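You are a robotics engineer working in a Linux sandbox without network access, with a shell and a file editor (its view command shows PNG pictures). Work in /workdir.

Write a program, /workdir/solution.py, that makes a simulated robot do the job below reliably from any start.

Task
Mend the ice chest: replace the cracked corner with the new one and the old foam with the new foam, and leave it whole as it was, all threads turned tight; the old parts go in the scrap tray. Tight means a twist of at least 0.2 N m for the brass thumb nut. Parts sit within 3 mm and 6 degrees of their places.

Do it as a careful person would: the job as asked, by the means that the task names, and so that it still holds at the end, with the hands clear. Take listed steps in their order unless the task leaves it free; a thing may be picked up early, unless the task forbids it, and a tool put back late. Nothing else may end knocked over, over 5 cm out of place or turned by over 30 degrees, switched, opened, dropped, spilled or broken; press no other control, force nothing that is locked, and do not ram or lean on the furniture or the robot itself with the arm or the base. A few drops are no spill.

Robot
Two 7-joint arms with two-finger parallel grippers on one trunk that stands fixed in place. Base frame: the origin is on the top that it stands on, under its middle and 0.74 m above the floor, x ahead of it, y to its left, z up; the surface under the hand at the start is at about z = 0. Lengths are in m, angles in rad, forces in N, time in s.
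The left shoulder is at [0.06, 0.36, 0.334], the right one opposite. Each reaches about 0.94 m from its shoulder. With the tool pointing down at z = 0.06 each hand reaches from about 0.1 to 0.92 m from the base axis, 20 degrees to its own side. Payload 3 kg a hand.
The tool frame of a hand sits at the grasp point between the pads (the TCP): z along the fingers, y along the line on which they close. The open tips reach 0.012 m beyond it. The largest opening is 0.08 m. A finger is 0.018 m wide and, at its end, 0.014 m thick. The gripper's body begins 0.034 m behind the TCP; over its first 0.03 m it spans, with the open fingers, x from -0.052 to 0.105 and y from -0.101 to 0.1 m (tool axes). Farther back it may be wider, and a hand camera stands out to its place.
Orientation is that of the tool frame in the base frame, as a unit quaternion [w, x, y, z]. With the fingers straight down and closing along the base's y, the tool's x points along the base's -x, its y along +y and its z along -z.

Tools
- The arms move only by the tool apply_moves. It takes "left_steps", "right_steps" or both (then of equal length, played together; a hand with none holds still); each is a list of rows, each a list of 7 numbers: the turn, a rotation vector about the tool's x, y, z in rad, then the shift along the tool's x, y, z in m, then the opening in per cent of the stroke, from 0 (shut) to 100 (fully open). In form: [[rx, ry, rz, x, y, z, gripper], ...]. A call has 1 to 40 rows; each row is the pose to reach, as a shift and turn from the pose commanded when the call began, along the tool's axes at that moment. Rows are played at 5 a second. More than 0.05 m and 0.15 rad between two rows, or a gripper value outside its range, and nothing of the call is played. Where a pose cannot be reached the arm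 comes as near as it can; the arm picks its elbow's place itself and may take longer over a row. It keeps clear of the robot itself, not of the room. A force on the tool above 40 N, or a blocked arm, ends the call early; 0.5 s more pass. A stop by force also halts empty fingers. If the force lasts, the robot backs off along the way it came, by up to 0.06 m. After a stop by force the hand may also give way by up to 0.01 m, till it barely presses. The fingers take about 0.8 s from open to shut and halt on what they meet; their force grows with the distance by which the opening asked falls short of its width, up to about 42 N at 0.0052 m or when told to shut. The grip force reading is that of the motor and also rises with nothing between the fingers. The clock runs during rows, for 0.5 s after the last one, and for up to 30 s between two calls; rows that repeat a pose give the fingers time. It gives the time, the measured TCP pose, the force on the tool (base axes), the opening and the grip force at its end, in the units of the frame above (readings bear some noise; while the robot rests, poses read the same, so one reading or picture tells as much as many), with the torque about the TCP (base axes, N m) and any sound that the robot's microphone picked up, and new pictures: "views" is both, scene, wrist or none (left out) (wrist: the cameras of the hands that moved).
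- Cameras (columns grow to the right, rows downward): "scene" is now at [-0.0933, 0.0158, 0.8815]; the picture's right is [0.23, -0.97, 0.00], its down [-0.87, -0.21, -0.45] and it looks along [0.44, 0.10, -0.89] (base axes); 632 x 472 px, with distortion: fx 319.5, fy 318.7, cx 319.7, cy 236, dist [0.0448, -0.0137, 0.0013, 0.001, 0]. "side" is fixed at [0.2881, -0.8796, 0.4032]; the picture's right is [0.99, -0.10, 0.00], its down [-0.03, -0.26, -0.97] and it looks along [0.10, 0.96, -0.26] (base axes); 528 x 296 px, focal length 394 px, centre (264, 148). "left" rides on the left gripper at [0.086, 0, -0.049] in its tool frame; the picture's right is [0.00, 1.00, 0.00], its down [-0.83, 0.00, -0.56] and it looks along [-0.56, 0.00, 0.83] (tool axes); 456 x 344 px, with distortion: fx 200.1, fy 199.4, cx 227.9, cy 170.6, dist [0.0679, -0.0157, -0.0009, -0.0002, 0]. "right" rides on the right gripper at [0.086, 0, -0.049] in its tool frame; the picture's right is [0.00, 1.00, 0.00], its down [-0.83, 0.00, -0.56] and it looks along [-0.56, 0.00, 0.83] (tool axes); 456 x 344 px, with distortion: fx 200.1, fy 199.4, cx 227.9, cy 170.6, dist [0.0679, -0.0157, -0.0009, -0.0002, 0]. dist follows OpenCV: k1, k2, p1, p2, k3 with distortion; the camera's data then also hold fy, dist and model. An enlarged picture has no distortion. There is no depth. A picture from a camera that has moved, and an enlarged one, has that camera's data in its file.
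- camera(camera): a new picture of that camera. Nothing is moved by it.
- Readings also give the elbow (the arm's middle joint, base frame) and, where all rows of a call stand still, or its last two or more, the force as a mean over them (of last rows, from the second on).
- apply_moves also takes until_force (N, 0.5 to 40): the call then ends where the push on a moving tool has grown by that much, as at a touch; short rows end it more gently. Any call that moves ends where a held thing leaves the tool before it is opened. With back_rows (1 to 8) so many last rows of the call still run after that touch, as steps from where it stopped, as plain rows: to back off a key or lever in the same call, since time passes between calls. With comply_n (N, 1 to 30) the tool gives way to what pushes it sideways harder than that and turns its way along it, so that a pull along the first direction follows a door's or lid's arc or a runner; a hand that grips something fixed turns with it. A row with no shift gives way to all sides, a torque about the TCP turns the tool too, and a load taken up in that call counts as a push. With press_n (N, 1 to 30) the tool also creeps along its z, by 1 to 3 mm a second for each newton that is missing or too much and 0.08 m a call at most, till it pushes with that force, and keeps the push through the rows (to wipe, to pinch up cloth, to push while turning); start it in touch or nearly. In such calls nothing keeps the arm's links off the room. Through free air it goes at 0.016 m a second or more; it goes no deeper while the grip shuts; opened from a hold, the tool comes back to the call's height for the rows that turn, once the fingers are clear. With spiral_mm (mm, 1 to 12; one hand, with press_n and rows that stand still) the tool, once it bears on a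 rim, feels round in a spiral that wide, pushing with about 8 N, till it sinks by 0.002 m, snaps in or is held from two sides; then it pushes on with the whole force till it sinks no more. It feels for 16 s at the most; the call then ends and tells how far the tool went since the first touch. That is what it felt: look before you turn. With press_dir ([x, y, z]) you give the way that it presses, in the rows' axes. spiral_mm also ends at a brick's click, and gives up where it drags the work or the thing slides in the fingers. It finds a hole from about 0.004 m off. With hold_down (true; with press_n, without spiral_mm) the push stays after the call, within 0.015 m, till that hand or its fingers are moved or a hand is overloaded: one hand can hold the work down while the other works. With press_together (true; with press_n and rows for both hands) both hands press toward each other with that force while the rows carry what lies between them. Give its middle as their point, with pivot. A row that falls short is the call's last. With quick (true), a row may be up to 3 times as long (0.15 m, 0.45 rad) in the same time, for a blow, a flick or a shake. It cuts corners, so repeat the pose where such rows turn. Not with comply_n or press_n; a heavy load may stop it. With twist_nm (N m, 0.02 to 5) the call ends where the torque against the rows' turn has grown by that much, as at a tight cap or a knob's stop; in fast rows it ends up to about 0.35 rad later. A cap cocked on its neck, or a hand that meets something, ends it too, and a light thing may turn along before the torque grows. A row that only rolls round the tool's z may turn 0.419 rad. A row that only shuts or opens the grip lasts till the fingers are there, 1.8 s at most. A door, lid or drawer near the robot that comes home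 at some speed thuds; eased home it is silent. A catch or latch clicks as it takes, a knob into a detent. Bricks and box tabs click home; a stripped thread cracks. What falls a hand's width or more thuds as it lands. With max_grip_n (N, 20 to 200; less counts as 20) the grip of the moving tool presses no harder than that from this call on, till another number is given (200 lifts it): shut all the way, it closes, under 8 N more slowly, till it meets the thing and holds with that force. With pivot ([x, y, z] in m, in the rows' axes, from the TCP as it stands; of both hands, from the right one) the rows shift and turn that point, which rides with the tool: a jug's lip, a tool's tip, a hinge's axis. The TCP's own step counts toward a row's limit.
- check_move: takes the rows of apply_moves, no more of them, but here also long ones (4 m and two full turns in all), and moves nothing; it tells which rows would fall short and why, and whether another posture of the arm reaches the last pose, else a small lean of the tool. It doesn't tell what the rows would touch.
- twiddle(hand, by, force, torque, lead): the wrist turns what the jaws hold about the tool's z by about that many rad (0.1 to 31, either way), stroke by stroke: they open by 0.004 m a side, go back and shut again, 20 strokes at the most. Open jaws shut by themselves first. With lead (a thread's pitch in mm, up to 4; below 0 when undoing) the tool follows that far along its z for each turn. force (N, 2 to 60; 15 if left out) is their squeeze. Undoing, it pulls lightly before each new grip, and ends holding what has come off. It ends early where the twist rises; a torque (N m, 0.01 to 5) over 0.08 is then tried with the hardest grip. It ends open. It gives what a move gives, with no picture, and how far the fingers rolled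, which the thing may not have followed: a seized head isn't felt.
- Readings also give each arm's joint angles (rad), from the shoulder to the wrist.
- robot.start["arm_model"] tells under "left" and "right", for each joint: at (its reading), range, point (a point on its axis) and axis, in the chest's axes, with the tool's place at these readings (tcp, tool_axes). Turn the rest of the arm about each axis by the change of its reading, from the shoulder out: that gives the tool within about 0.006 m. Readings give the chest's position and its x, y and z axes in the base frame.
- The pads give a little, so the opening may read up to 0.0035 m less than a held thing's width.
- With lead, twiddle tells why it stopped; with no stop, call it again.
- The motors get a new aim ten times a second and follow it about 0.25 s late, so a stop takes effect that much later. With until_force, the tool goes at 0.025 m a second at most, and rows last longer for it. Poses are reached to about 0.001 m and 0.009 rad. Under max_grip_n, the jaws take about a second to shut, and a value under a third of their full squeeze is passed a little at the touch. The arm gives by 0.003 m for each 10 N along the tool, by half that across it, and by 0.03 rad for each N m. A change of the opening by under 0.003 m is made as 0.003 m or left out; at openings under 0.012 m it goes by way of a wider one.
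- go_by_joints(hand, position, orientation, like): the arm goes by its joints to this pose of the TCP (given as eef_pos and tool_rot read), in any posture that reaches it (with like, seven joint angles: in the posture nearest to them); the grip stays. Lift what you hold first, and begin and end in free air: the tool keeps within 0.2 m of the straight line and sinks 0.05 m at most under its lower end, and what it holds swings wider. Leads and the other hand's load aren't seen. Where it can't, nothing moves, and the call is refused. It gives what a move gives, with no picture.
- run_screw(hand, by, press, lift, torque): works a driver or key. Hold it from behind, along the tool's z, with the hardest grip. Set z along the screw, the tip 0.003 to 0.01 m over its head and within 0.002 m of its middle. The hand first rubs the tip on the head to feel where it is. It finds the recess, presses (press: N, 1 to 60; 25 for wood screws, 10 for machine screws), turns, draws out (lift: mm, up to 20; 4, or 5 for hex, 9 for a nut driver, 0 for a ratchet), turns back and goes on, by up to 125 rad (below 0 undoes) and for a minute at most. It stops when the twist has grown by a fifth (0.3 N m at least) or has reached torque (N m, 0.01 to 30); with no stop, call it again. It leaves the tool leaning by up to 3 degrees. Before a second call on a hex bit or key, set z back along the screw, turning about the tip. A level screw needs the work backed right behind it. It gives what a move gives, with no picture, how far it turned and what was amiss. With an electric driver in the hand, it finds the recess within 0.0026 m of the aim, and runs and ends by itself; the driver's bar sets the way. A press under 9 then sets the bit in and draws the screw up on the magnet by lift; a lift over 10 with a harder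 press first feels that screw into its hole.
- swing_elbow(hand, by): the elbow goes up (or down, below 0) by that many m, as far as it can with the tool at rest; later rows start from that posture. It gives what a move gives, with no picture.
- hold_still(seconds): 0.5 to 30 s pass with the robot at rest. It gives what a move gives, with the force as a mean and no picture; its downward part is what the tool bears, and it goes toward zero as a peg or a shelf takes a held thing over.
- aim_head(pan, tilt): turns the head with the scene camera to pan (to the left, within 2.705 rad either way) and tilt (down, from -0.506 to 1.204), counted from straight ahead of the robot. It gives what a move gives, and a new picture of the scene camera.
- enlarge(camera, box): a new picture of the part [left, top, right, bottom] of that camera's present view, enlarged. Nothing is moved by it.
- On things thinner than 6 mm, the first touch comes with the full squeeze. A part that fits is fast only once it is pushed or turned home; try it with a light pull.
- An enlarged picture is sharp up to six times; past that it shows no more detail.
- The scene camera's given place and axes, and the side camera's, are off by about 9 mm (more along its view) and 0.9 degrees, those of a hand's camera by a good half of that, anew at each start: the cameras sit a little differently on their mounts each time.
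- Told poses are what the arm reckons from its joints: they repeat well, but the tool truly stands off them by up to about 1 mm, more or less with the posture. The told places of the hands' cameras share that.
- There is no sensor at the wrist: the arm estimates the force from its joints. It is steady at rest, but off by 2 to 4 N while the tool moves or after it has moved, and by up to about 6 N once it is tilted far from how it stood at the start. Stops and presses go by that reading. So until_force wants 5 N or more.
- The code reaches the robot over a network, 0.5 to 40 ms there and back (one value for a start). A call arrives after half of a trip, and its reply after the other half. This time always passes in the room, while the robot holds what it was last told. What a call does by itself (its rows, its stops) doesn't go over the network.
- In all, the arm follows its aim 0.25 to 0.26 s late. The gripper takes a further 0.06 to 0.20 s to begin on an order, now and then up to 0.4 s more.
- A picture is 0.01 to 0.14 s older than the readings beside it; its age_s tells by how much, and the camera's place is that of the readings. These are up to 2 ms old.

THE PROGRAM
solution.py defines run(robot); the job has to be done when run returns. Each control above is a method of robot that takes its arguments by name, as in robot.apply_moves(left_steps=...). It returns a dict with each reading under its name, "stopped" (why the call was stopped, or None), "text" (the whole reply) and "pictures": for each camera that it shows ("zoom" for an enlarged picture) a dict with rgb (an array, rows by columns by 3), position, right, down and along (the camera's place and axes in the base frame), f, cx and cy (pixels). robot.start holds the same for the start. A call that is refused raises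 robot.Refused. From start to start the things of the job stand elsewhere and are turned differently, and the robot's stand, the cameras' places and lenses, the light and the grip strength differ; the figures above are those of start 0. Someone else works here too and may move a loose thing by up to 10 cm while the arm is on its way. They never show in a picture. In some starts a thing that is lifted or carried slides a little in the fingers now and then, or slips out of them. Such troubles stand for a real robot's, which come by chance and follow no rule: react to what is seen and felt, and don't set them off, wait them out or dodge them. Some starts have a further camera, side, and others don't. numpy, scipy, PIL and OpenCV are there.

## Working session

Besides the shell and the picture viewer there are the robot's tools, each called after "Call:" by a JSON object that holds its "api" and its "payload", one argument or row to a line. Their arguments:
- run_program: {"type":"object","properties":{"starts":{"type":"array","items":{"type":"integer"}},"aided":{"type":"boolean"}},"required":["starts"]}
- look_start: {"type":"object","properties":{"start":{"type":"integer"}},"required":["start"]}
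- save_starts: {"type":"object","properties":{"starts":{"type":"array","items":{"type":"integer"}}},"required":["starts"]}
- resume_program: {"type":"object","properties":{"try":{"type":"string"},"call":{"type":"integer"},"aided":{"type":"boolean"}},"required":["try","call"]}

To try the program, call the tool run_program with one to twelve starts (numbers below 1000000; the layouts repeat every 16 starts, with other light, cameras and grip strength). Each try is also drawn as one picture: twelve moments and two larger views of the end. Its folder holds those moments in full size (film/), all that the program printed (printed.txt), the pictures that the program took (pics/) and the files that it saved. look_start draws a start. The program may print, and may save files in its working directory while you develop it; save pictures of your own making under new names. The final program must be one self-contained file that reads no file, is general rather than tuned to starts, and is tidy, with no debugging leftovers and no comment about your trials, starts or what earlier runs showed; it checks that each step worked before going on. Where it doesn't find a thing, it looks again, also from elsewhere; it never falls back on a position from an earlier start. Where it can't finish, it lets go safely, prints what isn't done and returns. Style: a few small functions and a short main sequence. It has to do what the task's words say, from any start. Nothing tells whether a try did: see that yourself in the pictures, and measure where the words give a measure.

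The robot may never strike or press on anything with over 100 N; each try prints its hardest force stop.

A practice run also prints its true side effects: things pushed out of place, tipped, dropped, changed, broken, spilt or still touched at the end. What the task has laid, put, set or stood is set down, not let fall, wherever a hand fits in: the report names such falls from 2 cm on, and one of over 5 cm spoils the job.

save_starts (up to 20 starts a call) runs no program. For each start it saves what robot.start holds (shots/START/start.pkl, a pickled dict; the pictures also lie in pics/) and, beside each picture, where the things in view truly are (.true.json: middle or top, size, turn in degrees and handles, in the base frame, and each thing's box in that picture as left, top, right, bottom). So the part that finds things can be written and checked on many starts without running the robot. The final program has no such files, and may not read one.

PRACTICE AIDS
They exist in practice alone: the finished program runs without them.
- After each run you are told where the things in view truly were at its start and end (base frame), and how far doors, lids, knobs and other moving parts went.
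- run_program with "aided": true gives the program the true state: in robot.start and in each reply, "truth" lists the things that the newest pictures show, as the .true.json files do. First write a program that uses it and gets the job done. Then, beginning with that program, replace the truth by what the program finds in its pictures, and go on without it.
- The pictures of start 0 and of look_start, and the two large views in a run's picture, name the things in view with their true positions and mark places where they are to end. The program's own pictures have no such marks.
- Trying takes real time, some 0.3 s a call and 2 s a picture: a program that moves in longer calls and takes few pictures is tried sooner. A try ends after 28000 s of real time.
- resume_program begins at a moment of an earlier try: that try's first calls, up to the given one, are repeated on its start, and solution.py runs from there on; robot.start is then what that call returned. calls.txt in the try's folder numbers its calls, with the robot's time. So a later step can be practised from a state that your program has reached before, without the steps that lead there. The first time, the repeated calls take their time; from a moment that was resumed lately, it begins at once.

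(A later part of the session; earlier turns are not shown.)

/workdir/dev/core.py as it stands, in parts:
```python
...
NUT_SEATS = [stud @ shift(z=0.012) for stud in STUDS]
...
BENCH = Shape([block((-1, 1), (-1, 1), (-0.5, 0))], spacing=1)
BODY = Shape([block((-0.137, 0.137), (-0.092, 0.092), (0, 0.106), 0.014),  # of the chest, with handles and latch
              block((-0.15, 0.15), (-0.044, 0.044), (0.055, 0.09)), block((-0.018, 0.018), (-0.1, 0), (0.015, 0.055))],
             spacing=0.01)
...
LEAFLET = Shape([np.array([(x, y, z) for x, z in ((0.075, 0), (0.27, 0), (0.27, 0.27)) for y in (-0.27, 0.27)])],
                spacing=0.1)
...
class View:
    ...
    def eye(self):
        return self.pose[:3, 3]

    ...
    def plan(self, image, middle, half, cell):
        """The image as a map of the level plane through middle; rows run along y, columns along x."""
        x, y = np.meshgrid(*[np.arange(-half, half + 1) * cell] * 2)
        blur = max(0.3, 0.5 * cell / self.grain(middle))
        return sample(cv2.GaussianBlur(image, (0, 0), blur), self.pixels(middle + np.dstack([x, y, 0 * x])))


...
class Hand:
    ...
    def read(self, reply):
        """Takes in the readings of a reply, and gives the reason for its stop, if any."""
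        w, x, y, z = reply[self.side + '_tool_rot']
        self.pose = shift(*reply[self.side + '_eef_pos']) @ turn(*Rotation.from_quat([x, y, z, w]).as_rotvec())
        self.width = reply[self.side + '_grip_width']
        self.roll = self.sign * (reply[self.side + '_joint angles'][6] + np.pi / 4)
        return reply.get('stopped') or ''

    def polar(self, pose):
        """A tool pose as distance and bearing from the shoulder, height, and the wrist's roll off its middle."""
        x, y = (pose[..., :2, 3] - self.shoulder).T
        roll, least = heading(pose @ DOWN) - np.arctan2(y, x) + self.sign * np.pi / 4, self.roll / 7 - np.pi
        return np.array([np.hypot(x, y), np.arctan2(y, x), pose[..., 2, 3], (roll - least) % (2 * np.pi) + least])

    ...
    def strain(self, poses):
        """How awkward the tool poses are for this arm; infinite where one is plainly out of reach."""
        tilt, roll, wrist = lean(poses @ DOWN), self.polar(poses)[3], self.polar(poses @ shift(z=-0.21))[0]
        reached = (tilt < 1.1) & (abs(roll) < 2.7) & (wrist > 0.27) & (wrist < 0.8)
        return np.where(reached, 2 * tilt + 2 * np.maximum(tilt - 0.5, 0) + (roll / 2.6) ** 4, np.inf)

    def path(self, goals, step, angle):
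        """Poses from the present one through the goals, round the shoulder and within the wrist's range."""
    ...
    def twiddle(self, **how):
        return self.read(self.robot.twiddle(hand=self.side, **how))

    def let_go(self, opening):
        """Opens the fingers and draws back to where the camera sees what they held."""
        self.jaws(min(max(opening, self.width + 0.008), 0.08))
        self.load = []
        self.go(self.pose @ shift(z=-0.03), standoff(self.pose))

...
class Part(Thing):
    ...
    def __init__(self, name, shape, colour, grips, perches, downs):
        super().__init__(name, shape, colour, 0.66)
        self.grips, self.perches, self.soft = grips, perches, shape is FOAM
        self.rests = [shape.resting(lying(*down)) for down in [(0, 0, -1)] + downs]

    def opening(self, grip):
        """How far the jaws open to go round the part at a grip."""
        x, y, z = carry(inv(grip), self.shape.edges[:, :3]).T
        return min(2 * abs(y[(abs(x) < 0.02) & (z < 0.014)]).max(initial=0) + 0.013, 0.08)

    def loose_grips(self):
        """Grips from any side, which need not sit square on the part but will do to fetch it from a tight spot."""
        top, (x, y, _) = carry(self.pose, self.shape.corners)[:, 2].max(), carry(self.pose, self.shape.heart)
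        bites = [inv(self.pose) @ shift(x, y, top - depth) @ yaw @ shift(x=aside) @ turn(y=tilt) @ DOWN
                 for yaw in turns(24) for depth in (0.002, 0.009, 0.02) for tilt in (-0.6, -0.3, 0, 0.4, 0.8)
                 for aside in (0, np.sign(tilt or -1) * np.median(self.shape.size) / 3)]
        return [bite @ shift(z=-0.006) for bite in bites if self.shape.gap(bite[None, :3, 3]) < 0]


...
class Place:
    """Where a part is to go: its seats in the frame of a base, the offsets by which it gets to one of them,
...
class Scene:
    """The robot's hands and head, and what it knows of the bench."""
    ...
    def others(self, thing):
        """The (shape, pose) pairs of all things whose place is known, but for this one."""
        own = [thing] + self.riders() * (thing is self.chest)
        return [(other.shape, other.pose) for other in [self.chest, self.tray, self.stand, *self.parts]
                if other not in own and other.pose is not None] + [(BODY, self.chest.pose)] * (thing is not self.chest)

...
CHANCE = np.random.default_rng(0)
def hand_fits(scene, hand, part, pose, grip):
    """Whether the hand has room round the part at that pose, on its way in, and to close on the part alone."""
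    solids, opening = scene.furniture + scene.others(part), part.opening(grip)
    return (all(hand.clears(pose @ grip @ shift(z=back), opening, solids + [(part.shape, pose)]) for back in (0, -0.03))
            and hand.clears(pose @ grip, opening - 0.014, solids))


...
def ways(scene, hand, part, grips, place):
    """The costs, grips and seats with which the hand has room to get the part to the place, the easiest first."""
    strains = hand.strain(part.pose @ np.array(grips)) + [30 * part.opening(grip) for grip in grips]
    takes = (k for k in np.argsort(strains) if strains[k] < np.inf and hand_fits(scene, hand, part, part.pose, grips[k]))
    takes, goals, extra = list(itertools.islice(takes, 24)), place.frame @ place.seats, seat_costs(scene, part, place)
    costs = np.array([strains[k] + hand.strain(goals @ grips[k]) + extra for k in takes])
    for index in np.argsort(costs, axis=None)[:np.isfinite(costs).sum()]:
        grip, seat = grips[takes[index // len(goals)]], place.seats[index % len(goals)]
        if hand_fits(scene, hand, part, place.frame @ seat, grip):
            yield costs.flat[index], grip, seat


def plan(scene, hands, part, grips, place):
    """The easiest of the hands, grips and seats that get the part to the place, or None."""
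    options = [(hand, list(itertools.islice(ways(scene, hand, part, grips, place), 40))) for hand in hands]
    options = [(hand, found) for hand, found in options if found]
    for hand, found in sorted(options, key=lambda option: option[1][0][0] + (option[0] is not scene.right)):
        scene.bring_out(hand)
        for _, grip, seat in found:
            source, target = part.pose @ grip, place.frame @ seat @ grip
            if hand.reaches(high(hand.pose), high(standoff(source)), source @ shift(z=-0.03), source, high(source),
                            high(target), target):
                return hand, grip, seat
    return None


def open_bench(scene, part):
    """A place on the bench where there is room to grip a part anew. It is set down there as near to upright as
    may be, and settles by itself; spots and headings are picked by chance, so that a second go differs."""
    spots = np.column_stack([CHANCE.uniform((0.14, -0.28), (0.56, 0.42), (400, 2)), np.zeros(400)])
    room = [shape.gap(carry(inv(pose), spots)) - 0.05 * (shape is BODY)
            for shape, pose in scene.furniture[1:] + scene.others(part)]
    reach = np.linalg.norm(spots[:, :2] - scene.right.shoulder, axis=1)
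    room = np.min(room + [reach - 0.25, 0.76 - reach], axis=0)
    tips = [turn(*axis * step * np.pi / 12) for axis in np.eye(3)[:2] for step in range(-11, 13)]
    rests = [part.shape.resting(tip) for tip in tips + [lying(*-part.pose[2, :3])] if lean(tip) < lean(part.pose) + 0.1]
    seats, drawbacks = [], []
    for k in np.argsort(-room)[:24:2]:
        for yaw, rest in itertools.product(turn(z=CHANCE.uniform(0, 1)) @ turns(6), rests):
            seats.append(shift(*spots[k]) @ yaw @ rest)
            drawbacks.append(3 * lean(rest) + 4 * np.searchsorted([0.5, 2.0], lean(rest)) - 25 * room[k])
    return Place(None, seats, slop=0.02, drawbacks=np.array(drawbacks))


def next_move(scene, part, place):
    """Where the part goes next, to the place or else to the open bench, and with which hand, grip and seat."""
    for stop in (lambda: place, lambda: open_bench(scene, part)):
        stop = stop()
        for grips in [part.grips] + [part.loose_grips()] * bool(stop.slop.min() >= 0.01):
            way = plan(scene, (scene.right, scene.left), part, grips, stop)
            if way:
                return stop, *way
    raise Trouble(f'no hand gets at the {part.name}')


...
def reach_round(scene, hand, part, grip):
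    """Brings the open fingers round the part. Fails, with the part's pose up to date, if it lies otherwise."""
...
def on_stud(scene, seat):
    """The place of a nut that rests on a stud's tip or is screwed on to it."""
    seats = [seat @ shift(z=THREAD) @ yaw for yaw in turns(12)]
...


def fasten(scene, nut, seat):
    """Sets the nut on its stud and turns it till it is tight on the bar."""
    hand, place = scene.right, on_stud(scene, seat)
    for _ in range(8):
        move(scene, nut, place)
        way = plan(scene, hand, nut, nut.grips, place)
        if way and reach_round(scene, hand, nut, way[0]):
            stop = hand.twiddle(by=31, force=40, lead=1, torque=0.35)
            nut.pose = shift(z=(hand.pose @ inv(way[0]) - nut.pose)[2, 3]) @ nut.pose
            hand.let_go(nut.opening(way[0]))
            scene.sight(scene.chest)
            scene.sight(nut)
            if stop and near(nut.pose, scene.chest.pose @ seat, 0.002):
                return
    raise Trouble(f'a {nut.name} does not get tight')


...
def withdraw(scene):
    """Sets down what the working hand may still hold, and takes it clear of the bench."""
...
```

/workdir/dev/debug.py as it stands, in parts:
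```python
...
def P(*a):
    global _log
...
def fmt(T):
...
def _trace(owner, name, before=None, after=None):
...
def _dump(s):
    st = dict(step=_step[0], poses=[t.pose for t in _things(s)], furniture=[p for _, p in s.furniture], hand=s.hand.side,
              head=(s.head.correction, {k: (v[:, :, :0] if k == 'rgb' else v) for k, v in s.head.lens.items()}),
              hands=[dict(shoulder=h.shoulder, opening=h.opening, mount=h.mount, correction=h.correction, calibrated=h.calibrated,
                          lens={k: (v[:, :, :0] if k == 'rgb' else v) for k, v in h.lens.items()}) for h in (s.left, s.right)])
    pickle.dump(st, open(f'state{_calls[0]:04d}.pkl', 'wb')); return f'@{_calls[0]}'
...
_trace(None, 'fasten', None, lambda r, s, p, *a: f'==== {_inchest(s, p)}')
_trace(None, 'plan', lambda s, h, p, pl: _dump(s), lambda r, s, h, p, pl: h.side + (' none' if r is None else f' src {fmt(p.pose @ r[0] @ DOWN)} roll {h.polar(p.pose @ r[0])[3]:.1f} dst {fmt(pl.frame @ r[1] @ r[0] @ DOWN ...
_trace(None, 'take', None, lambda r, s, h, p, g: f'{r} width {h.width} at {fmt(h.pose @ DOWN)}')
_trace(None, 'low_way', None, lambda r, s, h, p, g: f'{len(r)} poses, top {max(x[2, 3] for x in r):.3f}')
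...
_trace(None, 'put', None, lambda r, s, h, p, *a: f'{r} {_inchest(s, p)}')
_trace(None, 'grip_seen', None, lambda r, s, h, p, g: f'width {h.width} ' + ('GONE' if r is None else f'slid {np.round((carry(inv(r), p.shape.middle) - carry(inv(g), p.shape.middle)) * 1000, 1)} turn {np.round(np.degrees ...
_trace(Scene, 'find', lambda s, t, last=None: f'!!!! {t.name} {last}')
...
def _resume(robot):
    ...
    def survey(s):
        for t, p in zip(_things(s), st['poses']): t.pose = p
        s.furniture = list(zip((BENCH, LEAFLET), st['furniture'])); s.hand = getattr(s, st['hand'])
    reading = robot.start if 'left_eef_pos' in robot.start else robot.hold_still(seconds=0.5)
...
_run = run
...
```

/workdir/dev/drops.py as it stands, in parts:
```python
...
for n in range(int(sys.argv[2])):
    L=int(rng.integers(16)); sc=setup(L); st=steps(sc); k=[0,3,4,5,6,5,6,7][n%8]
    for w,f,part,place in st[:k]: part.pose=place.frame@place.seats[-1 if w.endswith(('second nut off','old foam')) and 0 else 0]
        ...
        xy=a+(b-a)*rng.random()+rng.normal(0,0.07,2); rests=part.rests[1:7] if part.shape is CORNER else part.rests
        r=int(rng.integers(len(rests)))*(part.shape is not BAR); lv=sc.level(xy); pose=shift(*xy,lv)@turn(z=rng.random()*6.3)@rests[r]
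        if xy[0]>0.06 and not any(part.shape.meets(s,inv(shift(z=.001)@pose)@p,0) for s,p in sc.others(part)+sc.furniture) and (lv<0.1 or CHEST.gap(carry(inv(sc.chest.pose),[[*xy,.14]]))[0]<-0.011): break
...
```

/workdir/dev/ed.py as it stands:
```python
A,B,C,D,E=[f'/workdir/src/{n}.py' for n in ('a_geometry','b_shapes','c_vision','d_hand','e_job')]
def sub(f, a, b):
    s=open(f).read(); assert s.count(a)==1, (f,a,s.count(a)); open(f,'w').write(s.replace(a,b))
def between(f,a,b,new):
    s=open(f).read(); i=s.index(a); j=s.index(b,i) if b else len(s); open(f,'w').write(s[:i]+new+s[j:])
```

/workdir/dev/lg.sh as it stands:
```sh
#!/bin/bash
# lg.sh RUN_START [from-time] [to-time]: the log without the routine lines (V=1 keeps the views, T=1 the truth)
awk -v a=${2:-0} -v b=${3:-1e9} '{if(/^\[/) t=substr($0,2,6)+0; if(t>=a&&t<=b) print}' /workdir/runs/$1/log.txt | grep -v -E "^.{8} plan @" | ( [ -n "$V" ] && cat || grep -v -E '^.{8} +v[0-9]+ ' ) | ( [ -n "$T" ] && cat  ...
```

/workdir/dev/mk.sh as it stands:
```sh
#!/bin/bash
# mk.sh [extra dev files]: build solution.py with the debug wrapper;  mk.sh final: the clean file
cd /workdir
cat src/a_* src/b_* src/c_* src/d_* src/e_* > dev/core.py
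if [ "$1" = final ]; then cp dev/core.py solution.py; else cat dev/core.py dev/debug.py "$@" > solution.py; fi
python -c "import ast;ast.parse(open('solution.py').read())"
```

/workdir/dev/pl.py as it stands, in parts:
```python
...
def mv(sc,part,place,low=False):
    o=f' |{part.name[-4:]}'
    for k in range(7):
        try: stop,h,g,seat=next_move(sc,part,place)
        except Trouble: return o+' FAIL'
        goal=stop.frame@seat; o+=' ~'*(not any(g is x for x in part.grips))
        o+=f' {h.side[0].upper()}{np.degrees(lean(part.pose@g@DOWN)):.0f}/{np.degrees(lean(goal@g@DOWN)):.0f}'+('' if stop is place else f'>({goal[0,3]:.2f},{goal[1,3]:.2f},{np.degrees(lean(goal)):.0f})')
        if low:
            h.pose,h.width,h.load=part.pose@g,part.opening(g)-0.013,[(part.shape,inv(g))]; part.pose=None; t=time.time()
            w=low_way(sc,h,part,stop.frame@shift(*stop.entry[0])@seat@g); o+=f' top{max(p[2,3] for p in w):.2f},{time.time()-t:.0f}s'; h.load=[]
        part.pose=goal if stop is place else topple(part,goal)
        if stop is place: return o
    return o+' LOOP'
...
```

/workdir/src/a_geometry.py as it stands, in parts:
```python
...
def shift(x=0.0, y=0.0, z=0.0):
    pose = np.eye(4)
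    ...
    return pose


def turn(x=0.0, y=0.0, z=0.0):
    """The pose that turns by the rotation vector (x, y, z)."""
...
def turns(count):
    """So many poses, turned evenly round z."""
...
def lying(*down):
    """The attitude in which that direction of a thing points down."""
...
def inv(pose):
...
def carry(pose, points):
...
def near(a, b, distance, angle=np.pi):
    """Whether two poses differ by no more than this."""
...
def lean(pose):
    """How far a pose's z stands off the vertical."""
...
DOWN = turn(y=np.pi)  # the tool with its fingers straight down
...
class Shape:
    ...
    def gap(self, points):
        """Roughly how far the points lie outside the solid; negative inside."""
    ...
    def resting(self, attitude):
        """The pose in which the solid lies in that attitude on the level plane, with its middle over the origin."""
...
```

```bash
cd /workdir; python - <<'EOF'
import sys; sys.path.insert(0,'dev')
from ed import *
sub(E,"top, (x, y, _) = carry(self.pose, self.shape.corners)[:, 2].max()","top, (x, y, _) = carry(self.pose, self.shape.pieces[0])[:, 2].max()")
sub(E,"+ (option[0] is not scene.right))","+ 2 * (option[0] is not scene.right))")
sub(E,"hand.strain(part.pose @ np.array(grips))","hand.strain(part.pose @ np.reshape(grips, (-1, 4, 4)))")
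sub(E,'''        way = plan(scene, hand, nut, nut.grips, place)
        if way and reach_round(scene, hand, nut, way[0]):
            stop = hand.twiddle(by=31, force=40, lead=1, torque=0.35)
            nut.pose = shift(z=(hand.pose @ inv(way[0]) - nut.pose)[2, 3]) @ nut.pose
            hand.let_go(nut.opening(way[0]))
''','''        _, grip, _ = plan(scene, [hand], nut, nut.grips, place) or (None, None, None)
        if grip is not None and reach_round(scene, hand, nut, grip):
            stop = hand.twiddle(by=31, force=40, lead=1, torque=0.35)
            nut.pose = shift(z=(hand.pose @ inv(grip) - nut.pose)[2, 3]) @ nut.pose
            hand.let_go(nut.opening(grip))
''')
G='/workdir/dev/debug.py'
between(G,"_trace(None, 'plan'","_trace(None, 'take'",'''_trace(None, 'next_move', lambda s, p, pl: _dump(s))
_trace(None, 'plan', None, lambda r, s, hs, p, gs, pl: 'none' if r is None else f'{r[0].side}{" loose" * (gs is not p.grips)}{" RELAY" * (pl.base is None)} src {fmt(p.pose @ r[1] @ DOWN)} roll {r[0].polar(p.pose @ r[1])[3]:.1f} dst {fmt(pl.frame @ r[2] @ r[1] @ DOWN)} seat {fmt(r[2])}')
''')
sub(G,"lambda r, s, h, p, g: f'width {h.width} ' + ('GONE' if r is None else","lambda r, h, p, g: f'width {h.width} ' + ('UNSEEN' if r is g else")
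sub(G,"furniture=[p for _, p in s.furniture]","furniture=s.furniture[-1][1]")
sub(G,"s.furniture = list(zip((BENCH, LEAFLET), st['furniture']))","s.furniture.append((LEAFLET, st['furniture']))")
sub('/workdir/dev/lg.sh','plan @','next_move @')
EOF
cat > dev/x_torque.py <<'EOF'

def dev_run(robot):
    scenes = []; _init = Scene.__init__
    def init(s, r): _init(s, r); scenes.append(s)
    Scene.__init__ = init; _run(robot); scene = scenes[0]; hand = scene.right; nut = scene.nuts[0]
    if not (scene.chest.pose[0, 3] < 0.28 and nut.pose is not None and near(nut.pose, scene.chest.pose @ NUT_SEATS[0], 0.002) and _step[0] == 9): return
    P('TORQUE TEST'); _, grip, _ = plan(scene, [hand], nut, nut.grips, on_stud(scene, NUT_SEATS[0]))
    if not reach_round(scene, hand, nut, grip): return
    def yaws():
        r = robot.camera(camera='right'); return [(x['name'][:5], x.get('yaw')) for x in r.get('truth', []) if 'nut' in x['name'] or 'ice' in x['name']]
    P('TQ start', yaws())
    for by, tq in ((2, 0.35), (-1, None), (2, 0.1), (2, 0.2), (2, 0.35), (2, 0.5), (2, 0.7)):
        r = robot.twiddle(hand='right', by=by, force=40, **({'torque': tq} if tq else {})); hand.read(r)
        P('TQ', by, tq, r['stopped'], r.get('fingers rolled'), yaws(), [l for l in r['text'].split('\n') if 'sound' in l])
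    hand.let_go(0.04); withdraw(scene)
EOF
dev/mk.sh dev/x_torque.py; cd dev; export OMP_NUM_THREADS=1; (timeout 560 python drops.py 1 96 > /tmp/d0.txt 2>&1 &  timeout 560 python drops.py 2 96 > /tmp/d1.txt 2>&1; wait); cat /tmp/d0.txt /tmp/d1.txt | wc -l; cat /tmp/d0.txt /tmp/d1.txt | grep -v "step0 rest1" | grep -E "FAIL|LOOP|Error" | sort -k2,3 | cut -c1-200; cat /tmp/d0.txt /tmp/d1.txt | awk '{n=gsub(/>/,">"); c[n]++} END{for(k in c) print k" relays:",c[k]}'
```

```text
192
L12 step0 rest0 (0.17,0.25,0.000) gap 0.027  | nut FAIL 0s
L4 step0 rest0 (0.26,0.08,0.000) gap 0.008  | nut FAIL 1s
L6 step0 rest0 (0.22,0.11,0.000) gap 0.020  | nut FAIL 1s
L8 step0 rest0 (0.11,0.10,0.000) gap 0.024  | nut FAIL 1s
L9 step3 rest2 (0.34,0.05,0.000) gap 0.029  |rner FAIL 2s
L3 step3 rest5 (0.31,-0.09,0.000) gap 0.082  |rner FAIL 2s
L0 step5 rest1 (0.28,0.01,0.000) gap 0.066  |foam ~ R0/30>(0.14,0.16,60) R0/30>(0.16,0.12,60) R15/30>(0.15,0.16,45) R0/30>(0.16,0.18,60) R0/30>(0.16,0.16,60) R0/30>(0.17,0.12,60) R15/60>(0.16,0.13,15)
L1 step5 rest1 (0.43,0.07,0.000) gap 0.063  |foam R15/30>(0.50,0.18,75) R0/30>(0.49,0.17,60) R0/30>(0.49,0.17,60) R0/30>(0.50,0.15,60) R0/30>(0.48,0.18,60) R0/30>(0.45,0.21,60) R0/30>(0.52,0.15,60) LO
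L14 step5 rest1 (0.24,0.00,0.000) gap 0.031  |foam ~ R17/38>(0.30,-0.08,60) R0/30>(0.55,0.13,60) L0/0>(0.52,0.15,90) R0/15>(0.56,0.13,75) R0/15>(0.55,0.16,75) R15/15>(0.53,0.14,90) R0/15>(0.56,0.17,75
L4 step5 rest1 (0.14,-0.21,0.000) gap 0.311  |foam L0/15>(0.47,0.09,75) R15/15>(0.46,0.05,60) R0/30>(0.49,0.22,60) R0/30>(0.51,0.20,60) R0/30>(0.48,0.02,60) R0/30>(0.45,0.03,60) R0/15>(0.44,0.01,75) L
L7 step5 rest1 (0.19,0.23,0.000) gap 0.055  |foam ~ R0/30>(0.32,-0.06,60) ~ R0/30>(0.29,-0.07,60) R0/30>(0.25,-0.07,60) R0/15>(0.25,-0.05,75) R15/30>(0.26,-0.06,75) R0/30>(0.30,-0.07,60) R15/30>(0.24,
L7 step5 rest1 (0.26,0.04,0.000) gap 0.025  |foam ~ R34/42>(0.27,-0.04,60) R0/30>(0.22,-0.12,60) R15/30>(0.27,-0.06,45) R0/15>(0.23,-0.05,75) R0/30>(0.27,-0.05,60) ~ R0/30>(0.28,-0.05,60) ~ R0/30>(0.2
L1 step6 rest5 (0.29,-0.06,0.000) gap 0.045  |rner FAIL 1s
L12 step7 rest0 (0.39,0.13,0.000) gap 0.032  | bar FAIL 0s
L14 step7 rest0 (0.16,0.10,0.000) gap 0.049  | bar FAIL 0s
L3 step7 rest0 (0.15,0.25,0.000) gap 0.038  | bar FAIL 0s
L5 step7 rest0 (0.17,0.10,0.000) gap 0.064  | bar FAIL 0s
L5 step7 rest0 (0.28,0.32,0.000) gap 0.051  | bar FAIL 0s
0 relays: 116
1 relays: 34
2 relays: 17
3 relays: 4
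4 relays: 2
5 relays: 4
6 relays: 1
7 relays: 14
```

```bash
cd /workdir; python - <<'EOF'
import sys; sys.path.insert(0,'dev')
from ed import *
between(E,"    reach = np.linalg.norm(spots[:, :2] - scene.right.shoulder","    tips = [","    room = np.min(room, axis=0).clip(None, 0.1)\n")
sub(E,"for k in np.argsort(-room)[:24:2]:","for k in np.flatnonzero(room > min(0.055, room.max() - 0.01))[:20]:")
sub(E,"CHANCE.uniform((0.14, -0.28), (0.56, 0.42), (400, 2))","CHANCE.uniform((0.13, -0.28), (0.54, 0.48), (400, 2))")
EOF
dev/mk.sh dev/x_torque.py; cd dev; sed -e 's/k=\[0,3,4,5,6,5,6,7\]\[n%8\]/k=eval(sys.argv[3])[n%len(eval(sys.argv[3]))]/' -e 's/r=int(rng.integers(len(rests)))\*(part.shape is not BAR)/r=int(rng.integers(len(rests)))*(part.shape is not BAR) if part.shape is not FOAM else 1/' -i drops.py; export OMP_NUM_THREADS=1; (timeout 560 python drops.py 1 40 [5] > /tmp/d0.txt 2>&1 &  timeout 560 python drops.py 2 40 [6] > /tmp/d1.txt 2>&1; wait); cat /tmp/d0.txt /tmp/d1.txt | wc -l; cat /tmp/d0.txt /tmp/d1.txt | grep -E "FAIL|LOOP|Error" | sort -k2,3 | cut -c1-240; for f in 0 1; do cat /tmp/d$f.txt | awk '{n=gsub(/>/,">"); c[n]++} END{for(k in c) printf k":"c[k]" "; print ""}'; done
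```

```text
80
L14 step5 rest1 (0.32,-0.04,0.000) gap 0.046  |foam ~ R0/30>(0.21,-0.24,60) L0/30>(0.21,-0.19,60) L0/30>(0.20,-0.21,60) L0/30>(0.19,-0.20,60) L0/30>(0.19,-0.23,60) L15/30>(0.17,-0.19,75) L15/60>(0.43,0.46,15) LOOP 8s
L4 step5 rest1 (0.23,0.08,0.000) gap 0.019  |foam FAIL 1s
L7 step5 rest1 (0.25,-0.13,0.000) gap 0.193  |foam R0/30>(0.19,-0.21,60) L0/30>(0.20,-0.23,60) L0/30>(0.20,-0.22,60) L0/15>(0.22,-0.23,75) L0/30>(0.23,-0.23,60) L0/30>(0.19,-0.24,60) R30/45>(0.16,-0.19,75) LOOP 5s
L7 step5 rest1 (0.25,0.01,0.000) gap 0.061  |foam ~ R0/30>(0.22,-0.23,60) L0/30>(0.21,-0.23,60) L0/30>(0.21,-0.24,60) L15/30>(0.20,-0.21,75) L0/30>(0.19,-0.19,60) L0/30>(0.19,-0.21,60) L0/30>(0.21,-0.18,60) LOOP 6s
L5 step6 rest4 (0.22,-0.15,0.000) gap 0.202  |rner R26/30>(0.14,-0.13,60) L26/30>(0.13,-0.14,60) R26/30>(0.15,-0.14,60) L26/30>(0.14,-0.16,60) R29/30>(0.14,-0.15,75) L26/30>(0.17,-0.16,60) L26/30>(0.15,-0.18,60) LOOP 6s
0:1 1:14 2:13 3:7 4:2 7:3 
0:10 1:13 2:8 3:4 4:2 5:1 6:1 7:1 
```

```bash
cd /workdir; python - <<'EOF'
import sys; sys.path.insert(0,'dev')
from ed import *
between(E,"def open_bench(","def next_move(",'''def can_right(scene, part, pose):
    """Whether a hand has room to grip the part at that pose while leaning toward its top, as it must to right it."""
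    grips = part.grips[(lean(pose @ part.grips @ DOWN) < 0.6) & (lean(part.grips @ DOWN) < lean(pose) - 0.42)]
    return any(hand.strain(pose @ grip) < np.inf and hand_fits(scene, hand, part, pose, grip)
               for hand in (scene.right, scene.left) for grip in grips)


def open_bench(scene, part):
    """A place on the bench where there is room to grip a part anew. It is set down there as near to upright as
    may be, and settles by itself; spots and headings are picked by chance, so that a second go differs."""
    spots = np.column_stack([CHANCE.uniform((0.13, -0.28), (0.54, 0.48), (400, 2)), np.zeros(400)])
    room = np.min([shape.gap(carry(inv(pose), spots)) - 0.05 * (shape is BODY)
                   for shape, pose in scene.furniture[1:] + scene.others(part)], axis=0).clip(None, 0.1)
    tips = [turn(*axis * np.radians(angle)) for axis in np.eye(3)[:2] for angle in (*range(-165, 181, 15), -22, 22)]
    rests = [part.shape.resting(tip) for tip in tips + [lying(*-part.pose[2, :3])] if lean(tip) < lean(part.pose) + 0.1]
    seats, drawbacks = [], []
    for k in np.flatnonzero(room > min(0.055, room.max() - 0.01))[:14]:
        for yaw, rest in itertools.product(turn(z=CHANCE.uniform(0, 1)) @ turns(6), rests):
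            seat, tilt = shift(*spots[k]) @ yaw @ rest, lean(rest)
            promise = abs(tilt - np.pi / 2) < 0.1 and can_right(scene, part, seat)
            seats.append(seat)
            drawbacks.append(3 * tilt + 5 * np.searchsorted([0.45, 2.0], tilt) - 4 * promise - 25 * room[k])
    return Place(None, seats, slop=0.02, drawbacks=np.array(drawbacks))


''')
sub(E,"self.grips, self.perches, self.soft = grips, perches","self.grips, self.perches, self.soft = np.array(grips), perches")
s=open('/workdir/dev/pl.py').read().replace("(not any(g is x for x in part.grips))","(not any(np.allclose(g,x) for x in part.grips))"); open('/workdir/dev/pl.py','w').write(s)
EOF
dev/mk.sh dev/x_torque.py; cd dev; export OMP_NUM_THREADS=1; (timeout 560 python drops.py 1 40 [5] > /tmp/d0.txt 2>&1 &  timeout 560 python drops.py 2 40 [6] > /tmp/d1.txt 2>&1; wait); cat /tmp/d0.txt /tmp/d1.txt | wc -l; cat /tmp/d0.txt /tmp/d1.txt | grep -E "FAIL|LOOP|Error" | sort -k2,3 | cut -c1-240; for f in 0 1; do cat /tmp/d$f.txt | awk '{n=gsub(/>/,">"); c[n]++} END{for(k in c) printf k":"c[k]" "; print ""}'; done; head -8 /tmp/d1.txt
```

```text
80
L4 step5 rest1 (0.23,0.08,0.000) gap 0.019  |foam FAIL 3s
0:1 1:15 2:22 3:2 
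0:10 1:16 2:10 3:3 5:1 
L13 step6 rest1 (0.25,-0.33,0.000) gap 0.285  |rner ~ L0/0>(0.13,-0.19,90) R30/38>(0.15,-0.11,22) R23/0 7s
L13 step6 rest2 (0.15,-0.14,0.000) gap 0.234  |rner ~ R23/23>(0.18,-0.10,90) R30/38>(0.19,-0.08,22) R16/15 7s
L14 step6 rest3 (0.14,0.01,0.000) gap 0.077  |rner R26/0>(0.13,-0.08,90) R39/60 3s
L5 step6 rest3 (0.18,0.03,0.000) gap 0.066  |rner R29/15>(0.16,-0.10,90) R39/30>(0.19,-0.17,90) L39/30>(0.17,-0.15,90) R39/60 6s
L11 step6 rest5 (0.32,-0.04,0.000) gap 0.085  |rner ~ R17/58>(0.17,-0.17,105) L39/60 4s
L7 step6 rest1 (0.08,0.03,0.000) gap 0.157  |rner R30/38>(0.13,-0.07,22) R23/0 4s
L6 step6 rest0 (0.17,0.00,0.000) gap 0.132  |rner R23/0 1s
L7 step6 rest5 (0.17,0.10,0.000) gap 0.050  |rner ~ R46/37>(0.17,-0.08,105) R30/38>(0.18,-0.09,22) R23/0 7s
```

```bash
cd /workdir; dev/mk.sh dev/x_torque.py; python -m pyflakes dev/core.py 2>&1 | head; awk 'length>120' dev/core.py
```

```text
python3.13: No module named pyflakes
    takes = (k for k in np.argsort(strains) if strains[k] < np.inf and hand_fits(scene, hand, part, part.pose, grips[k]))
```

Call:
{"api": "run_program", "payload": {
  "starts": [176,177,178,179,180,181,182,183,184,185,186,187],
  "aided": true
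}}

```text
start 176: the program ran to its end; ended at 1060 s after 284 calls; force stops 0; side effects: none; picture: runs/013_start176/film.png
truly, at the start (base frame, m): ice chest middle [0.406, 0.22, 0.089], turned -95.0 degrees; new corner middle [0.127, -0.001, 0.016], turned -6.0 degrees; new foam middle [0.22, 0.151, 0.028], turned -117.0 degrees; clamp bar middle [0.373, 0.148, 0.16], turned -50.0 degrees; brass thumb nut middle [0.344, 0.182, 0.17], turned -95.0 degrees; brass thumb nut middle [0.401, 0.114, 0.17], turned -95.0 degrees; cracked corner middle [0.35, 0.128, 0.152], turned -95.0 degrees; corner scrap top [0.45, -0.116, 0.004], turned -86.0 degrees; chest leaflet middle [0.642, -0.175, 0.133], turned -88.0 degrees; scrap tray middle [0.45, -0.116, 0.015], turned -86.0 degrees
truly, at the end (base frame, m): ice chest middle [0.401, 0.217, 0.089], turned -95.0 degrees; new corner middle [0.344, 0.125, 0.152], turned -96.0 degrees; new foam middle [0.33, 0.114, 0.144], turned -5.0 degrees; clamp bar middle [0.368, 0.145, 0.159], turned -50.0 degrees; brass thumb nut middle [0.34, 0.178, 0.17], turned -117.0 degrees; brass thumb nut middle [0.396, 0.111, 0.17], turned -114.0 degrees; cracked corner middle [0.458, -0.063, 0.02], turned -131.0 degrees; old foam middle [0.453, -0.165, 0.032], turned -86.0 degrees; corner scrap top [0.45, -0.116, 0.004], turned -86.0 degrees

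start 177: the program ran to its end; ended at 1395 s after 385 calls; force stops 0; side effects: none; picture: runs/013_start177/film.png
truly, at the start (base frame, m): ice chest middle [0.218, 0.125, 0.089], turned -59.0 degrees; new corner middle [0.18, -0.26, 0.016], turned 101.0 degrees; new foam middle [0.42, 0.169, 0.028], turned 121.0 degrees; clamp bar middle [0.233, 0.047, 0.16], turned -14.0 degrees; brass thumb nut middle [0.191, 0.058, 0.17], turned -59.0 degrees; brass thumb nut middle [0.276, 0.036, 0.17], turned -59.0 degrees; cracked corner middle [0.226, 0.017, 0.152], turned -59.0 degrees; corner scrap top [0.443, -0.232, 0.004], turned -87.0 degrees; chest leaflet middle [0.637, -0.188, 0.133], turned -90.0 degrees; scrap tray middle [0.443, -0.232, 0.015], turned -87.0 degrees
truly, at the end (base frame, m): ice chest middle [0.22, 0.124, 0.089], turned -59.0 degrees; new corner middle [0.229, 0.017, 0.152], turned -59.0 degrees; new foam middle [0.224, -0.001, 0.144], turned 32.0 degrees; clamp bar middle [0.237, 0.046, 0.159], turned -14.0 degrees; brass thumb nut middle [0.193, 0.057, 0.17], turned -51.0 degrees; brass thumb nut middle [0.278, 0.036, 0.17], turned -55.0 degrees; cracked corner middle [0.441, -0.168, 0.029], turned -132.0 degrees; old foam middle [0.444, -0.27, 0.032], turned -132.0 degrees; corner scrap top [0.443, -0.232, 0.004], turned -87.0 degrees

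start 178: the program ran to its end; ended at 1378 s after 486 calls; force stops 0; side effects: none; picture: runs/013_start178/film.png
truly, at the start (base frame, m): ice chest middle [0.314, 0.116, 0.089], turned -29.0 degrees; new corner middle [0.343, -0.177, 0.039], turned -90.0 degrees; new foam middle [0.214, -0.098, 0.028], turned 112.0 degrees; clamp bar middle [0.367, 0.056, 0.16], turned 16.0 degrees; brass thumb nut middle [0.325, 0.044, 0.17], turned -29.0 degrees; brass thumb nut middle [0.41, 0.068, 0.17], turned -29.0 degrees; cracked corner middle [0.376, 0.027, 0.152], turned -29.0 degrees; corner scrap top [0.46, -0.22, 0.004], turned -90.0 degrees; chest leaflet middle [0.641, -0.24, 0.133], turned -92.0 degrees
truly, at the end (base frame, m): ice chest middle [0.296, 0.106, 0.089], turned -37.0 degrees; new corner middle [0.343, -0.177, 0.039], turned -90.0 degrees; new foam middle [0.214, -0.098, 0.028], turned 112.0 degrees; clamp bar middle [0.263, 0.134, 0.157], turned 53.0 degrees; brass thumb nut middle [0.286, 0.081, 0.158], turned -79.0 degrees; brass thumb nut middle [0.321, 0.128, 0.158], turned -174.0 degrees; cracked corner middle [0.336, 0.002, 0.159], turned -38.0 degrees; corner scrap top [0.46, -0.22, 0.004], turned -90.0 degrees
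Stopped: the cracked corner cannot be found. Not done: scrap the cracked corner; scrap the old foam; fit the new foam; fit the new corner; put the bar back; tighten the first nut; tighten the second nut

start 179: the program ran to its end; ended at 1146 s after 354 calls; force stops 0; side effects: none; picture: runs/013_start179/film.png
truly, at the start (base frame, m): ice chest middle [0.312, 0.159, 0.089], turned -71.0 degrees; new corner middle [0.344, -0.176, 0.039], turned -90.0 degrees; new foam middle [0.192, -0.136, 0.028], turned -38.0 degrees; clamp bar middle [0.312, 0.079, 0.16], turned -26.0 degrees; brass thumb nut middle [0.272, 0.098, 0.17], turned -71.0 degrees; brass thumb nut middle [0.351, 0.06, 0.17], turned -71.0 degrees; cracked corner middle [0.298, 0.052, 0.152], turned -71.0 degrees; corner scrap top [0.467, -0.256, 0.004], turned -90.0 degrees; chest leaflet middle [0.642, -0.24, 0.133], turned -90.0 degrees; scrap tray middle [0.467, -0.256, 0.015], turned -90.0 degrees
truly, at the end (base frame, m): ice chest middle [0.305, 0.148, 0.089], turned -73.0 degrees; new corner middle [0.285, 0.042, 0.152], turned -74.0 degrees; new foam middle [0.277, 0.025, 0.144], turned 16.0 degrees; clamp bar middle [0.301, 0.069, 0.159], turned -28.0 degrees; brass thumb nut middle [0.262, 0.09, 0.17], turned -123.0 degrees; brass thumb nut middle [0.339, 0.048, 0.17], turned 131.0 degrees; cracked corner middle [0.476, -0.204, 0.02], turned -134.0 degrees; old foam middle [0.466, -0.306, 0.032], turned -136.0 degrees; corner scrap top [0.467, -0.256, 0.004], turned -90.0 degrees

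start 180: the program ran to its end; ended at 731 s after 251 calls; force stops 0; side effects: none; picture: runs/013_start180/film.png
truly, at the start (base frame, m): ice chest middle [0.279, 0.24, 0.089], turned -98.0 degrees; new corner middle [0.195, -0.016, 0.016], turned -69.0 degrees; new foam middle [0.222, -0.167, 0.028], turned -20.0 degrees; clamp bar middle [0.243, 0.17, 0.16], turned -53.0 degrees; brass thumb nut middle [0.216, 0.205, 0.17], turned -98.0 degrees; brass thumb nut middle [0.269, 0.135, 0.17], turned -98.0 degrees; cracked corner middle [0.218, 0.152, 0.152], turned -98.0 degrees; corner scrap top [0.459, -0.142, 0.004], turned -89.0 degrees; chest leaflet middle [0.639, -0.096, 0.133], turned -90.0 degrees; scrap tray middle [0.459, -0.142, 0.015], turned -89.0 degrees
truly, at the end (base frame, m): ice chest middle [0.262, 0.307, 0.089], turned -119.0 degrees; new corner middle [0.195, -0.016, 0.016], turned -69.0 degrees; new foam middle [0.222, -0.167, 0.028], turned -20.0 degrees; clamp bar middle [0.285, 0.344, 0.157], turned -29.0 degrees; brass thumb nut middle [0.236, 0.313, 0.158], turned 63.0 degrees; brass thumb nut middle [0.287, 0.286, 0.158], turned -115.0 degrees; cracked corner middle [0.172, 0.248, 0.152], turned -119.0 degrees; corner scrap top [0.459, -0.142, 0.004], turned -89.0 degrees
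Stopped: the cracked corner does not get to its place. Not done: scrap the cracked corner; scrap the old foam; fit the new foam; fit the new corner; put the bar back; tighten the first nut; tighten the second nut

start 181: the program ran to its end; ended at 1402 s after 334 calls; force stops 0; side effects: none; picture: runs/013_start181/film.png
truly, at the start (base frame, m): ice chest middle [0.367, 0.17, 0.089], turned -115.0 degrees; new corner middle [0.343, -0.077, 0.039], turned -90.0 degrees; new foam middle [0.251, -0.096, 0.028], turned -170.0 degrees; clamp bar middle [0.311, 0.114, 0.16], turned -70.0 degrees; brass thumb nut middle [0.296, 0.155, 0.17], turned -115.0 degrees; brass thumb nut middle [0.326, 0.072, 0.17], turned -115.0 degrees; cracked corner middle [0.283, 0.103, 0.152], turned -115.0 degrees; corner scrap top [0.46, -0.12, 0.004], turned -90.0 degrees; chest leaflet middle [0.647, -0.079, 0.133], turned -90.0 degrees; scrap tray middle [0.46, -0.12, 0.015], turned -90.0 degrees
truly, at the end (base frame, m): ice chest middle [0.36, 0.164, 0.089], turned -115.0 degrees; new corner middle [0.274, 0.098, 0.152], turned -115.0 degrees; new foam middle [0.257, 0.092, 0.144], turned -115.0 degrees; clamp bar middle [0.304, 0.107, 0.159], turned -71.0 degrees; brass thumb nut middle [0.289, 0.149, 0.17], turned -135.0 degrees; brass thumb nut middle [0.318, 0.067, 0.17], turned 49.0 degrees; cracked corner middle [0.468, -0.078, 0.02], turned -177.0 degrees; old foam middle [0.46, -0.17, 0.032], turned -180.0 degrees; corner scrap top [0.46, -0.12, 0.004], turned -90.0 degrees

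start 182: the program ran to its end; ended at 1209 s after 323 calls; force stops 0; side effects: corner piece old was dropped, not set down; picture: runs/013_start182/film.png
truly, at the start (base frame, m): ice chest middle [0.321, 0.177, 0.089], turned -45.0 degrees; new corner middle [0.343, -0.177, 0.039], turned -90.0 degrees; new foam middle [0.212, -0.152, 0.028], turned 0.0 degrees; clamp bar middle [0.356, 0.105, 0.16], turned 0.0 degrees; brass thumb nut middle [0.312, 0.105, 0.17], turned -45.0 degrees; brass thumb nut middle [0.4, 0.106, 0.17], turned -45.0 degrees; cracked corner middle [0.356, 0.075, 0.152], turned -45.0 degrees; corner scrap top [0.464, -0.215, 0.004], turned -92.0 degrees; chest leaflet middle [0.648, -0.234, 0.133], turned -89.0 degrees; scrap tray middle [0.464, -0.215, 0.015], turned -92.0 degrees
truly, at the end (base frame, m): ice chest middle [0.322, 0.174, 0.089], turned -45.0 degrees; new corner middle [0.356, 0.071, 0.152], turned -46.0 degrees; new foam middle [0.355, 0.052, 0.144], turned 45.0 degrees; clamp bar middle [0.356, 0.102, 0.159], turned 0.0 degrees; brass thumb nut middle [0.312, 0.102, 0.17], turned -68.0 degrees; brass thumb nut middle [0.4, 0.101, 0.17], turned -54.0 degrees; cracked corner middle [0.487, -0.3, 0.043], turned 87.0 degrees; old foam middle [0.468, -0.165, 0.032], turned -92.0 degrees; corner scrap top [0.464, -0.215, 0.004], turned -92.0 degrees

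start 183: the program ran to its end; ended at 843 s after 386 calls; force stops 0; side effects: none; picture: runs/013_start183/film.png
truly, at the start (base frame, m): ice chest middle [0.335, 0.203, 0.089], turned -105.0 degrees; new corner middle [0.119, -0.073, 0.016], turned 41.0 degrees; new foam middle [0.292, -0.02, 0.028], turned 92.0 degrees; clamp bar middle [0.29, 0.137, 0.16], turned -60.0 degrees; brass thumb nut middle [0.268, 0.175, 0.17], turned -105.0 degrees; brass thumb nut middle [0.312, 0.099, 0.17], turned -105.0 degrees; cracked corner middle [0.264, 0.122, 0.152], turned -105.0 degrees; corner scrap top [0.451, -0.193, 0.004], turned -92.0 degrees; chest leaflet middle [0.642, -0.152, 0.133], turned -89.0 degrees; scrap tray middle [0.451, -0.193, 0.015], turned -92.0 degrees
truly, at the end (base frame, m): ice chest middle [0.331, 0.199, 0.089], turned -105.0 degrees; new corner middle [0.456, -0.139, 0.025], turned -46.0 degrees; new foam middle [0.292, -0.02, 0.028], turned 92.0 degrees; clamp bar middle [0.346, 0.24, 0.157], turned -15.0 degrees; brass thumb nut middle [0.305, 0.199, 0.158], turned 78.0 degrees; brass thumb nut middle [0.362, 0.185, 0.158], turned -138.0 degrees; cracked corner middle [0.261, 0.118, 0.152], turned -105.0 degrees; corner scrap top [0.451, -0.193, 0.004], turned -92.0 degrees
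Stopped: the old foam cannot be found. Not done: scrap the old foam; fit the new foam; fit the new corner; put the bar back; tighten the first nut; tighten the second nut

start 184: the program ran to its end; ended at 1358 s after 368 calls; force stops 1, the hardest at 40 N; side effects: none; picture: runs/013_start184/film.png
truly, at the start (base frame, m): ice chest middle [0.231, 0.145, 0.089], turned -99.0 degrees; new corner middle [0.187, -0.191, 0.016], turned 117.0 degrees; new foam middle [0.468, 0.027, 0.028], turned 149.0 degrees; clamp bar middle [0.193, 0.075, 0.16], turned -54.0 degrees; brass thumb nut middle [0.167, 0.111, 0.17], turned -99.0 degrees; brass thumb nut middle [0.218, 0.04, 0.17], turned -99.0 degrees; cracked corner middle [0.168, 0.057, 0.152], turned -99.0 degrees; corner scrap top [0.46, -0.22, 0.004], turned -90.0 degrees; chest leaflet middle [0.636, -0.19, 0.133], turned -90.0 degrees; scrap tray middle [0.46, -0.22, 0.015], turned -90.0 degrees
truly, at the end (base frame, m): ice chest middle [0.227, 0.137, 0.089], turned -98.0 degrees; new corner middle [0.166, 0.049, 0.152], turned -98.0 degrees; new foam middle [0.151, 0.037, 0.144], turned 172.0 degrees; clamp bar middle [0.191, 0.068, 0.159], turned -53.0 degrees; brass thumb nut middle [0.164, 0.102, 0.17], turned -128.0 degrees; brass thumb nut middle [0.217, 0.031, 0.17], turned -105.0 degrees; cracked corner middle [0.474, -0.166, 0.02], turned -134.0 degrees; old foam middle [0.462, -0.267, 0.032], turned -135.0 degrees; corner scrap top [0.46, -0.22, 0.004], turned -90.0 degrees

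start 185: the program ran to its end; ended at 712 s after 293 calls; force stops 0; side effects: none; picture: runs/013_start185/film.png
truly, at the start (base frame, m): ice chest middle [0.311, 0.23, 0.089], turned -69.0 degrees; new corner middle [0.343, -0.027, 0.039], turned -90.0 degrees; new foam middle [0.24, -0.074, 0.028], turned 136.0 degrees; clamp bar middle [0.314, 0.151, 0.16], turned -24.0 degrees; brass thumb nut middle [0.273, 0.169, 0.17], turned -69.0 degrees; brass thumb nut middle [0.354, 0.133, 0.17], turned -69.0 degrees; cracked corner middle [0.301, 0.123, 0.152], turned -69.0 degrees; corner scrap top [0.465, -0.093, 0.004], turned -90.0 degrees; chest leaflet middle [0.646, -0.045, 0.133], turned -89.0 degrees; scrap tray middle [0.465, -0.093, 0.015], turned -90.0 degrees
truly, at the end (base frame, m): ice chest middle [0.384, 0.172, 0.089], turned -136.0 degrees; new corner middle [0.343, -0.027, 0.039], turned -90.0 degrees; new foam middle [0.24, -0.074, 0.028], turned 136.0 degrees; clamp bar middle [0.416, 0.196, 0.163], turned -112.0 degrees; brass thumb nut middle [0.361, 0.186, 0.158], turned -166.0 degrees; brass thumb nut middle [0.404, 0.144, 0.158], turned 74.0 degrees; cracked corner middle [0.28, 0.137, 0.152], turned -141.0 degrees; corner scrap top [0.465, -0.093, 0.004], turned -90.0 degrees
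Stopped: no hand gets at the clamp bar. Not done: take the bar off; scrap the cracked corner; scrap the old foam; fit the new foam; fit the new corner; put the bar back; tighten the first nut; tighten the second nut

start 186: the program ran to its end; ended at 451 s after 291 calls; force stops 0; side effects: none; picture: runs/013_start186/film.png
truly, at the start (base frame, m): ice chest middle [0.293, 0.342, 0.089], turned -94.0 degrees; new corner middle [0.312, 0.055, 0.016], turned 76.0 degrees; new foam middle [0.445, 0.149, 0.028], turned -32.0 degrees; clamp bar middle [0.261, 0.269, 0.16], turned -49.0 degrees; brass thumb nut middle [0.232, 0.303, 0.17], turned -94.0 degrees; brass thumb nut middle [0.29, 0.236, 0.17], turned -94.0 degrees; cracked corner middle [0.238, 0.249, 0.152], turned -94.0 degrees; corner scrap top [0.458, -0.105, 0.004], turned -90.0 degrees; chest leaflet middle [0.64, -0.083, 0.133], turned -92.0 degrees; scrap tray middle [0.458, -0.105, 0.015], turned -90.0 degrees
truly, at the end (base frame, m): ice chest middle [0.28, 0.334, 0.089], turned -94.0 degrees; new corner middle [0.312, 0.055, 0.016], turned 76.0 degrees; new foam middle [0.445, 0.149, 0.028], turned -32.0 degrees; clamp bar middle [0.249, 0.261, 0.16], turned -49.0 degrees; brass thumb nut middle [0.248, 0.321, 0.158], turned 39.0 degrees; brass thumb nut middle [0.278, 0.228, 0.17], turned -94.0 degrees; cracked corner middle [0.226, 0.241, 0.152], turned -94.0 degrees; corner scrap top [0.458, -0.105, 0.004], turned -90.0 degrees
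Stopped: no hand gets at the thumb nut. Not done: take the first nut off; take the second nut off; take the bar off; scrap the cracked corner; scrap the old foam; fit the new foam; fit the new corner; put the bar back; tighten the first nut; tighten the second nut

start 187: the program ran to its end; ended at 1298 s after 319 calls; force stops 0; side effects: none; picture: runs/013_start187/film.png
truly, at the start (base frame, m): ice chest middle [0.323, 0.195, 0.089], turned -50.0 degrees; new corner middle [0.343, -0.177, 0.039], turned -90.0 degrees; new foam middle [0.161, -0.078, 0.028], turned 34.0 degrees; clamp bar middle [0.351, 0.121, 0.16], turned -5.0 degrees; brass thumb nut middle [0.307, 0.125, 0.17], turned -50.0 degrees; brass thumb nut middle [0.395, 0.117, 0.17], turned -50.0 degrees; cracked corner middle [0.349, 0.091, 0.152], turned -50.0 degrees; corner scrap top [0.46, -0.22, 0.004], turned -90.0 degrees; chest leaflet middle [0.642, -0.24, 0.133], turned -90.0 degrees; scrap tray middle [0.46, -0.22, 0.015], turned -90.0 degrees
truly, at the end (base frame, m): ice chest middle [0.32, 0.189, 0.089], turned -51.0 degrees; new corner middle [0.342, 0.085, 0.152], turned -51.0 degrees; new foam middle [0.341, 0.065, 0.144], turned 39.0 degrees; clamp bar middle [0.346, 0.114, 0.159], turned -6.0 degrees; brass thumb nut middle [0.302, 0.119, 0.17], turned 101.0 degrees; brass thumb nut middle [0.39, 0.109, 0.17], turned 121.0 degrees; cracked corner middle [0.471, -0.168, 0.02], turned -135.0 degrees; old foam middle [0.46, -0.271, 0.032], turned -135.0 degrees; corner scrap top [0.46, -0.22, 0.004], turned -90.0 degrees
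```

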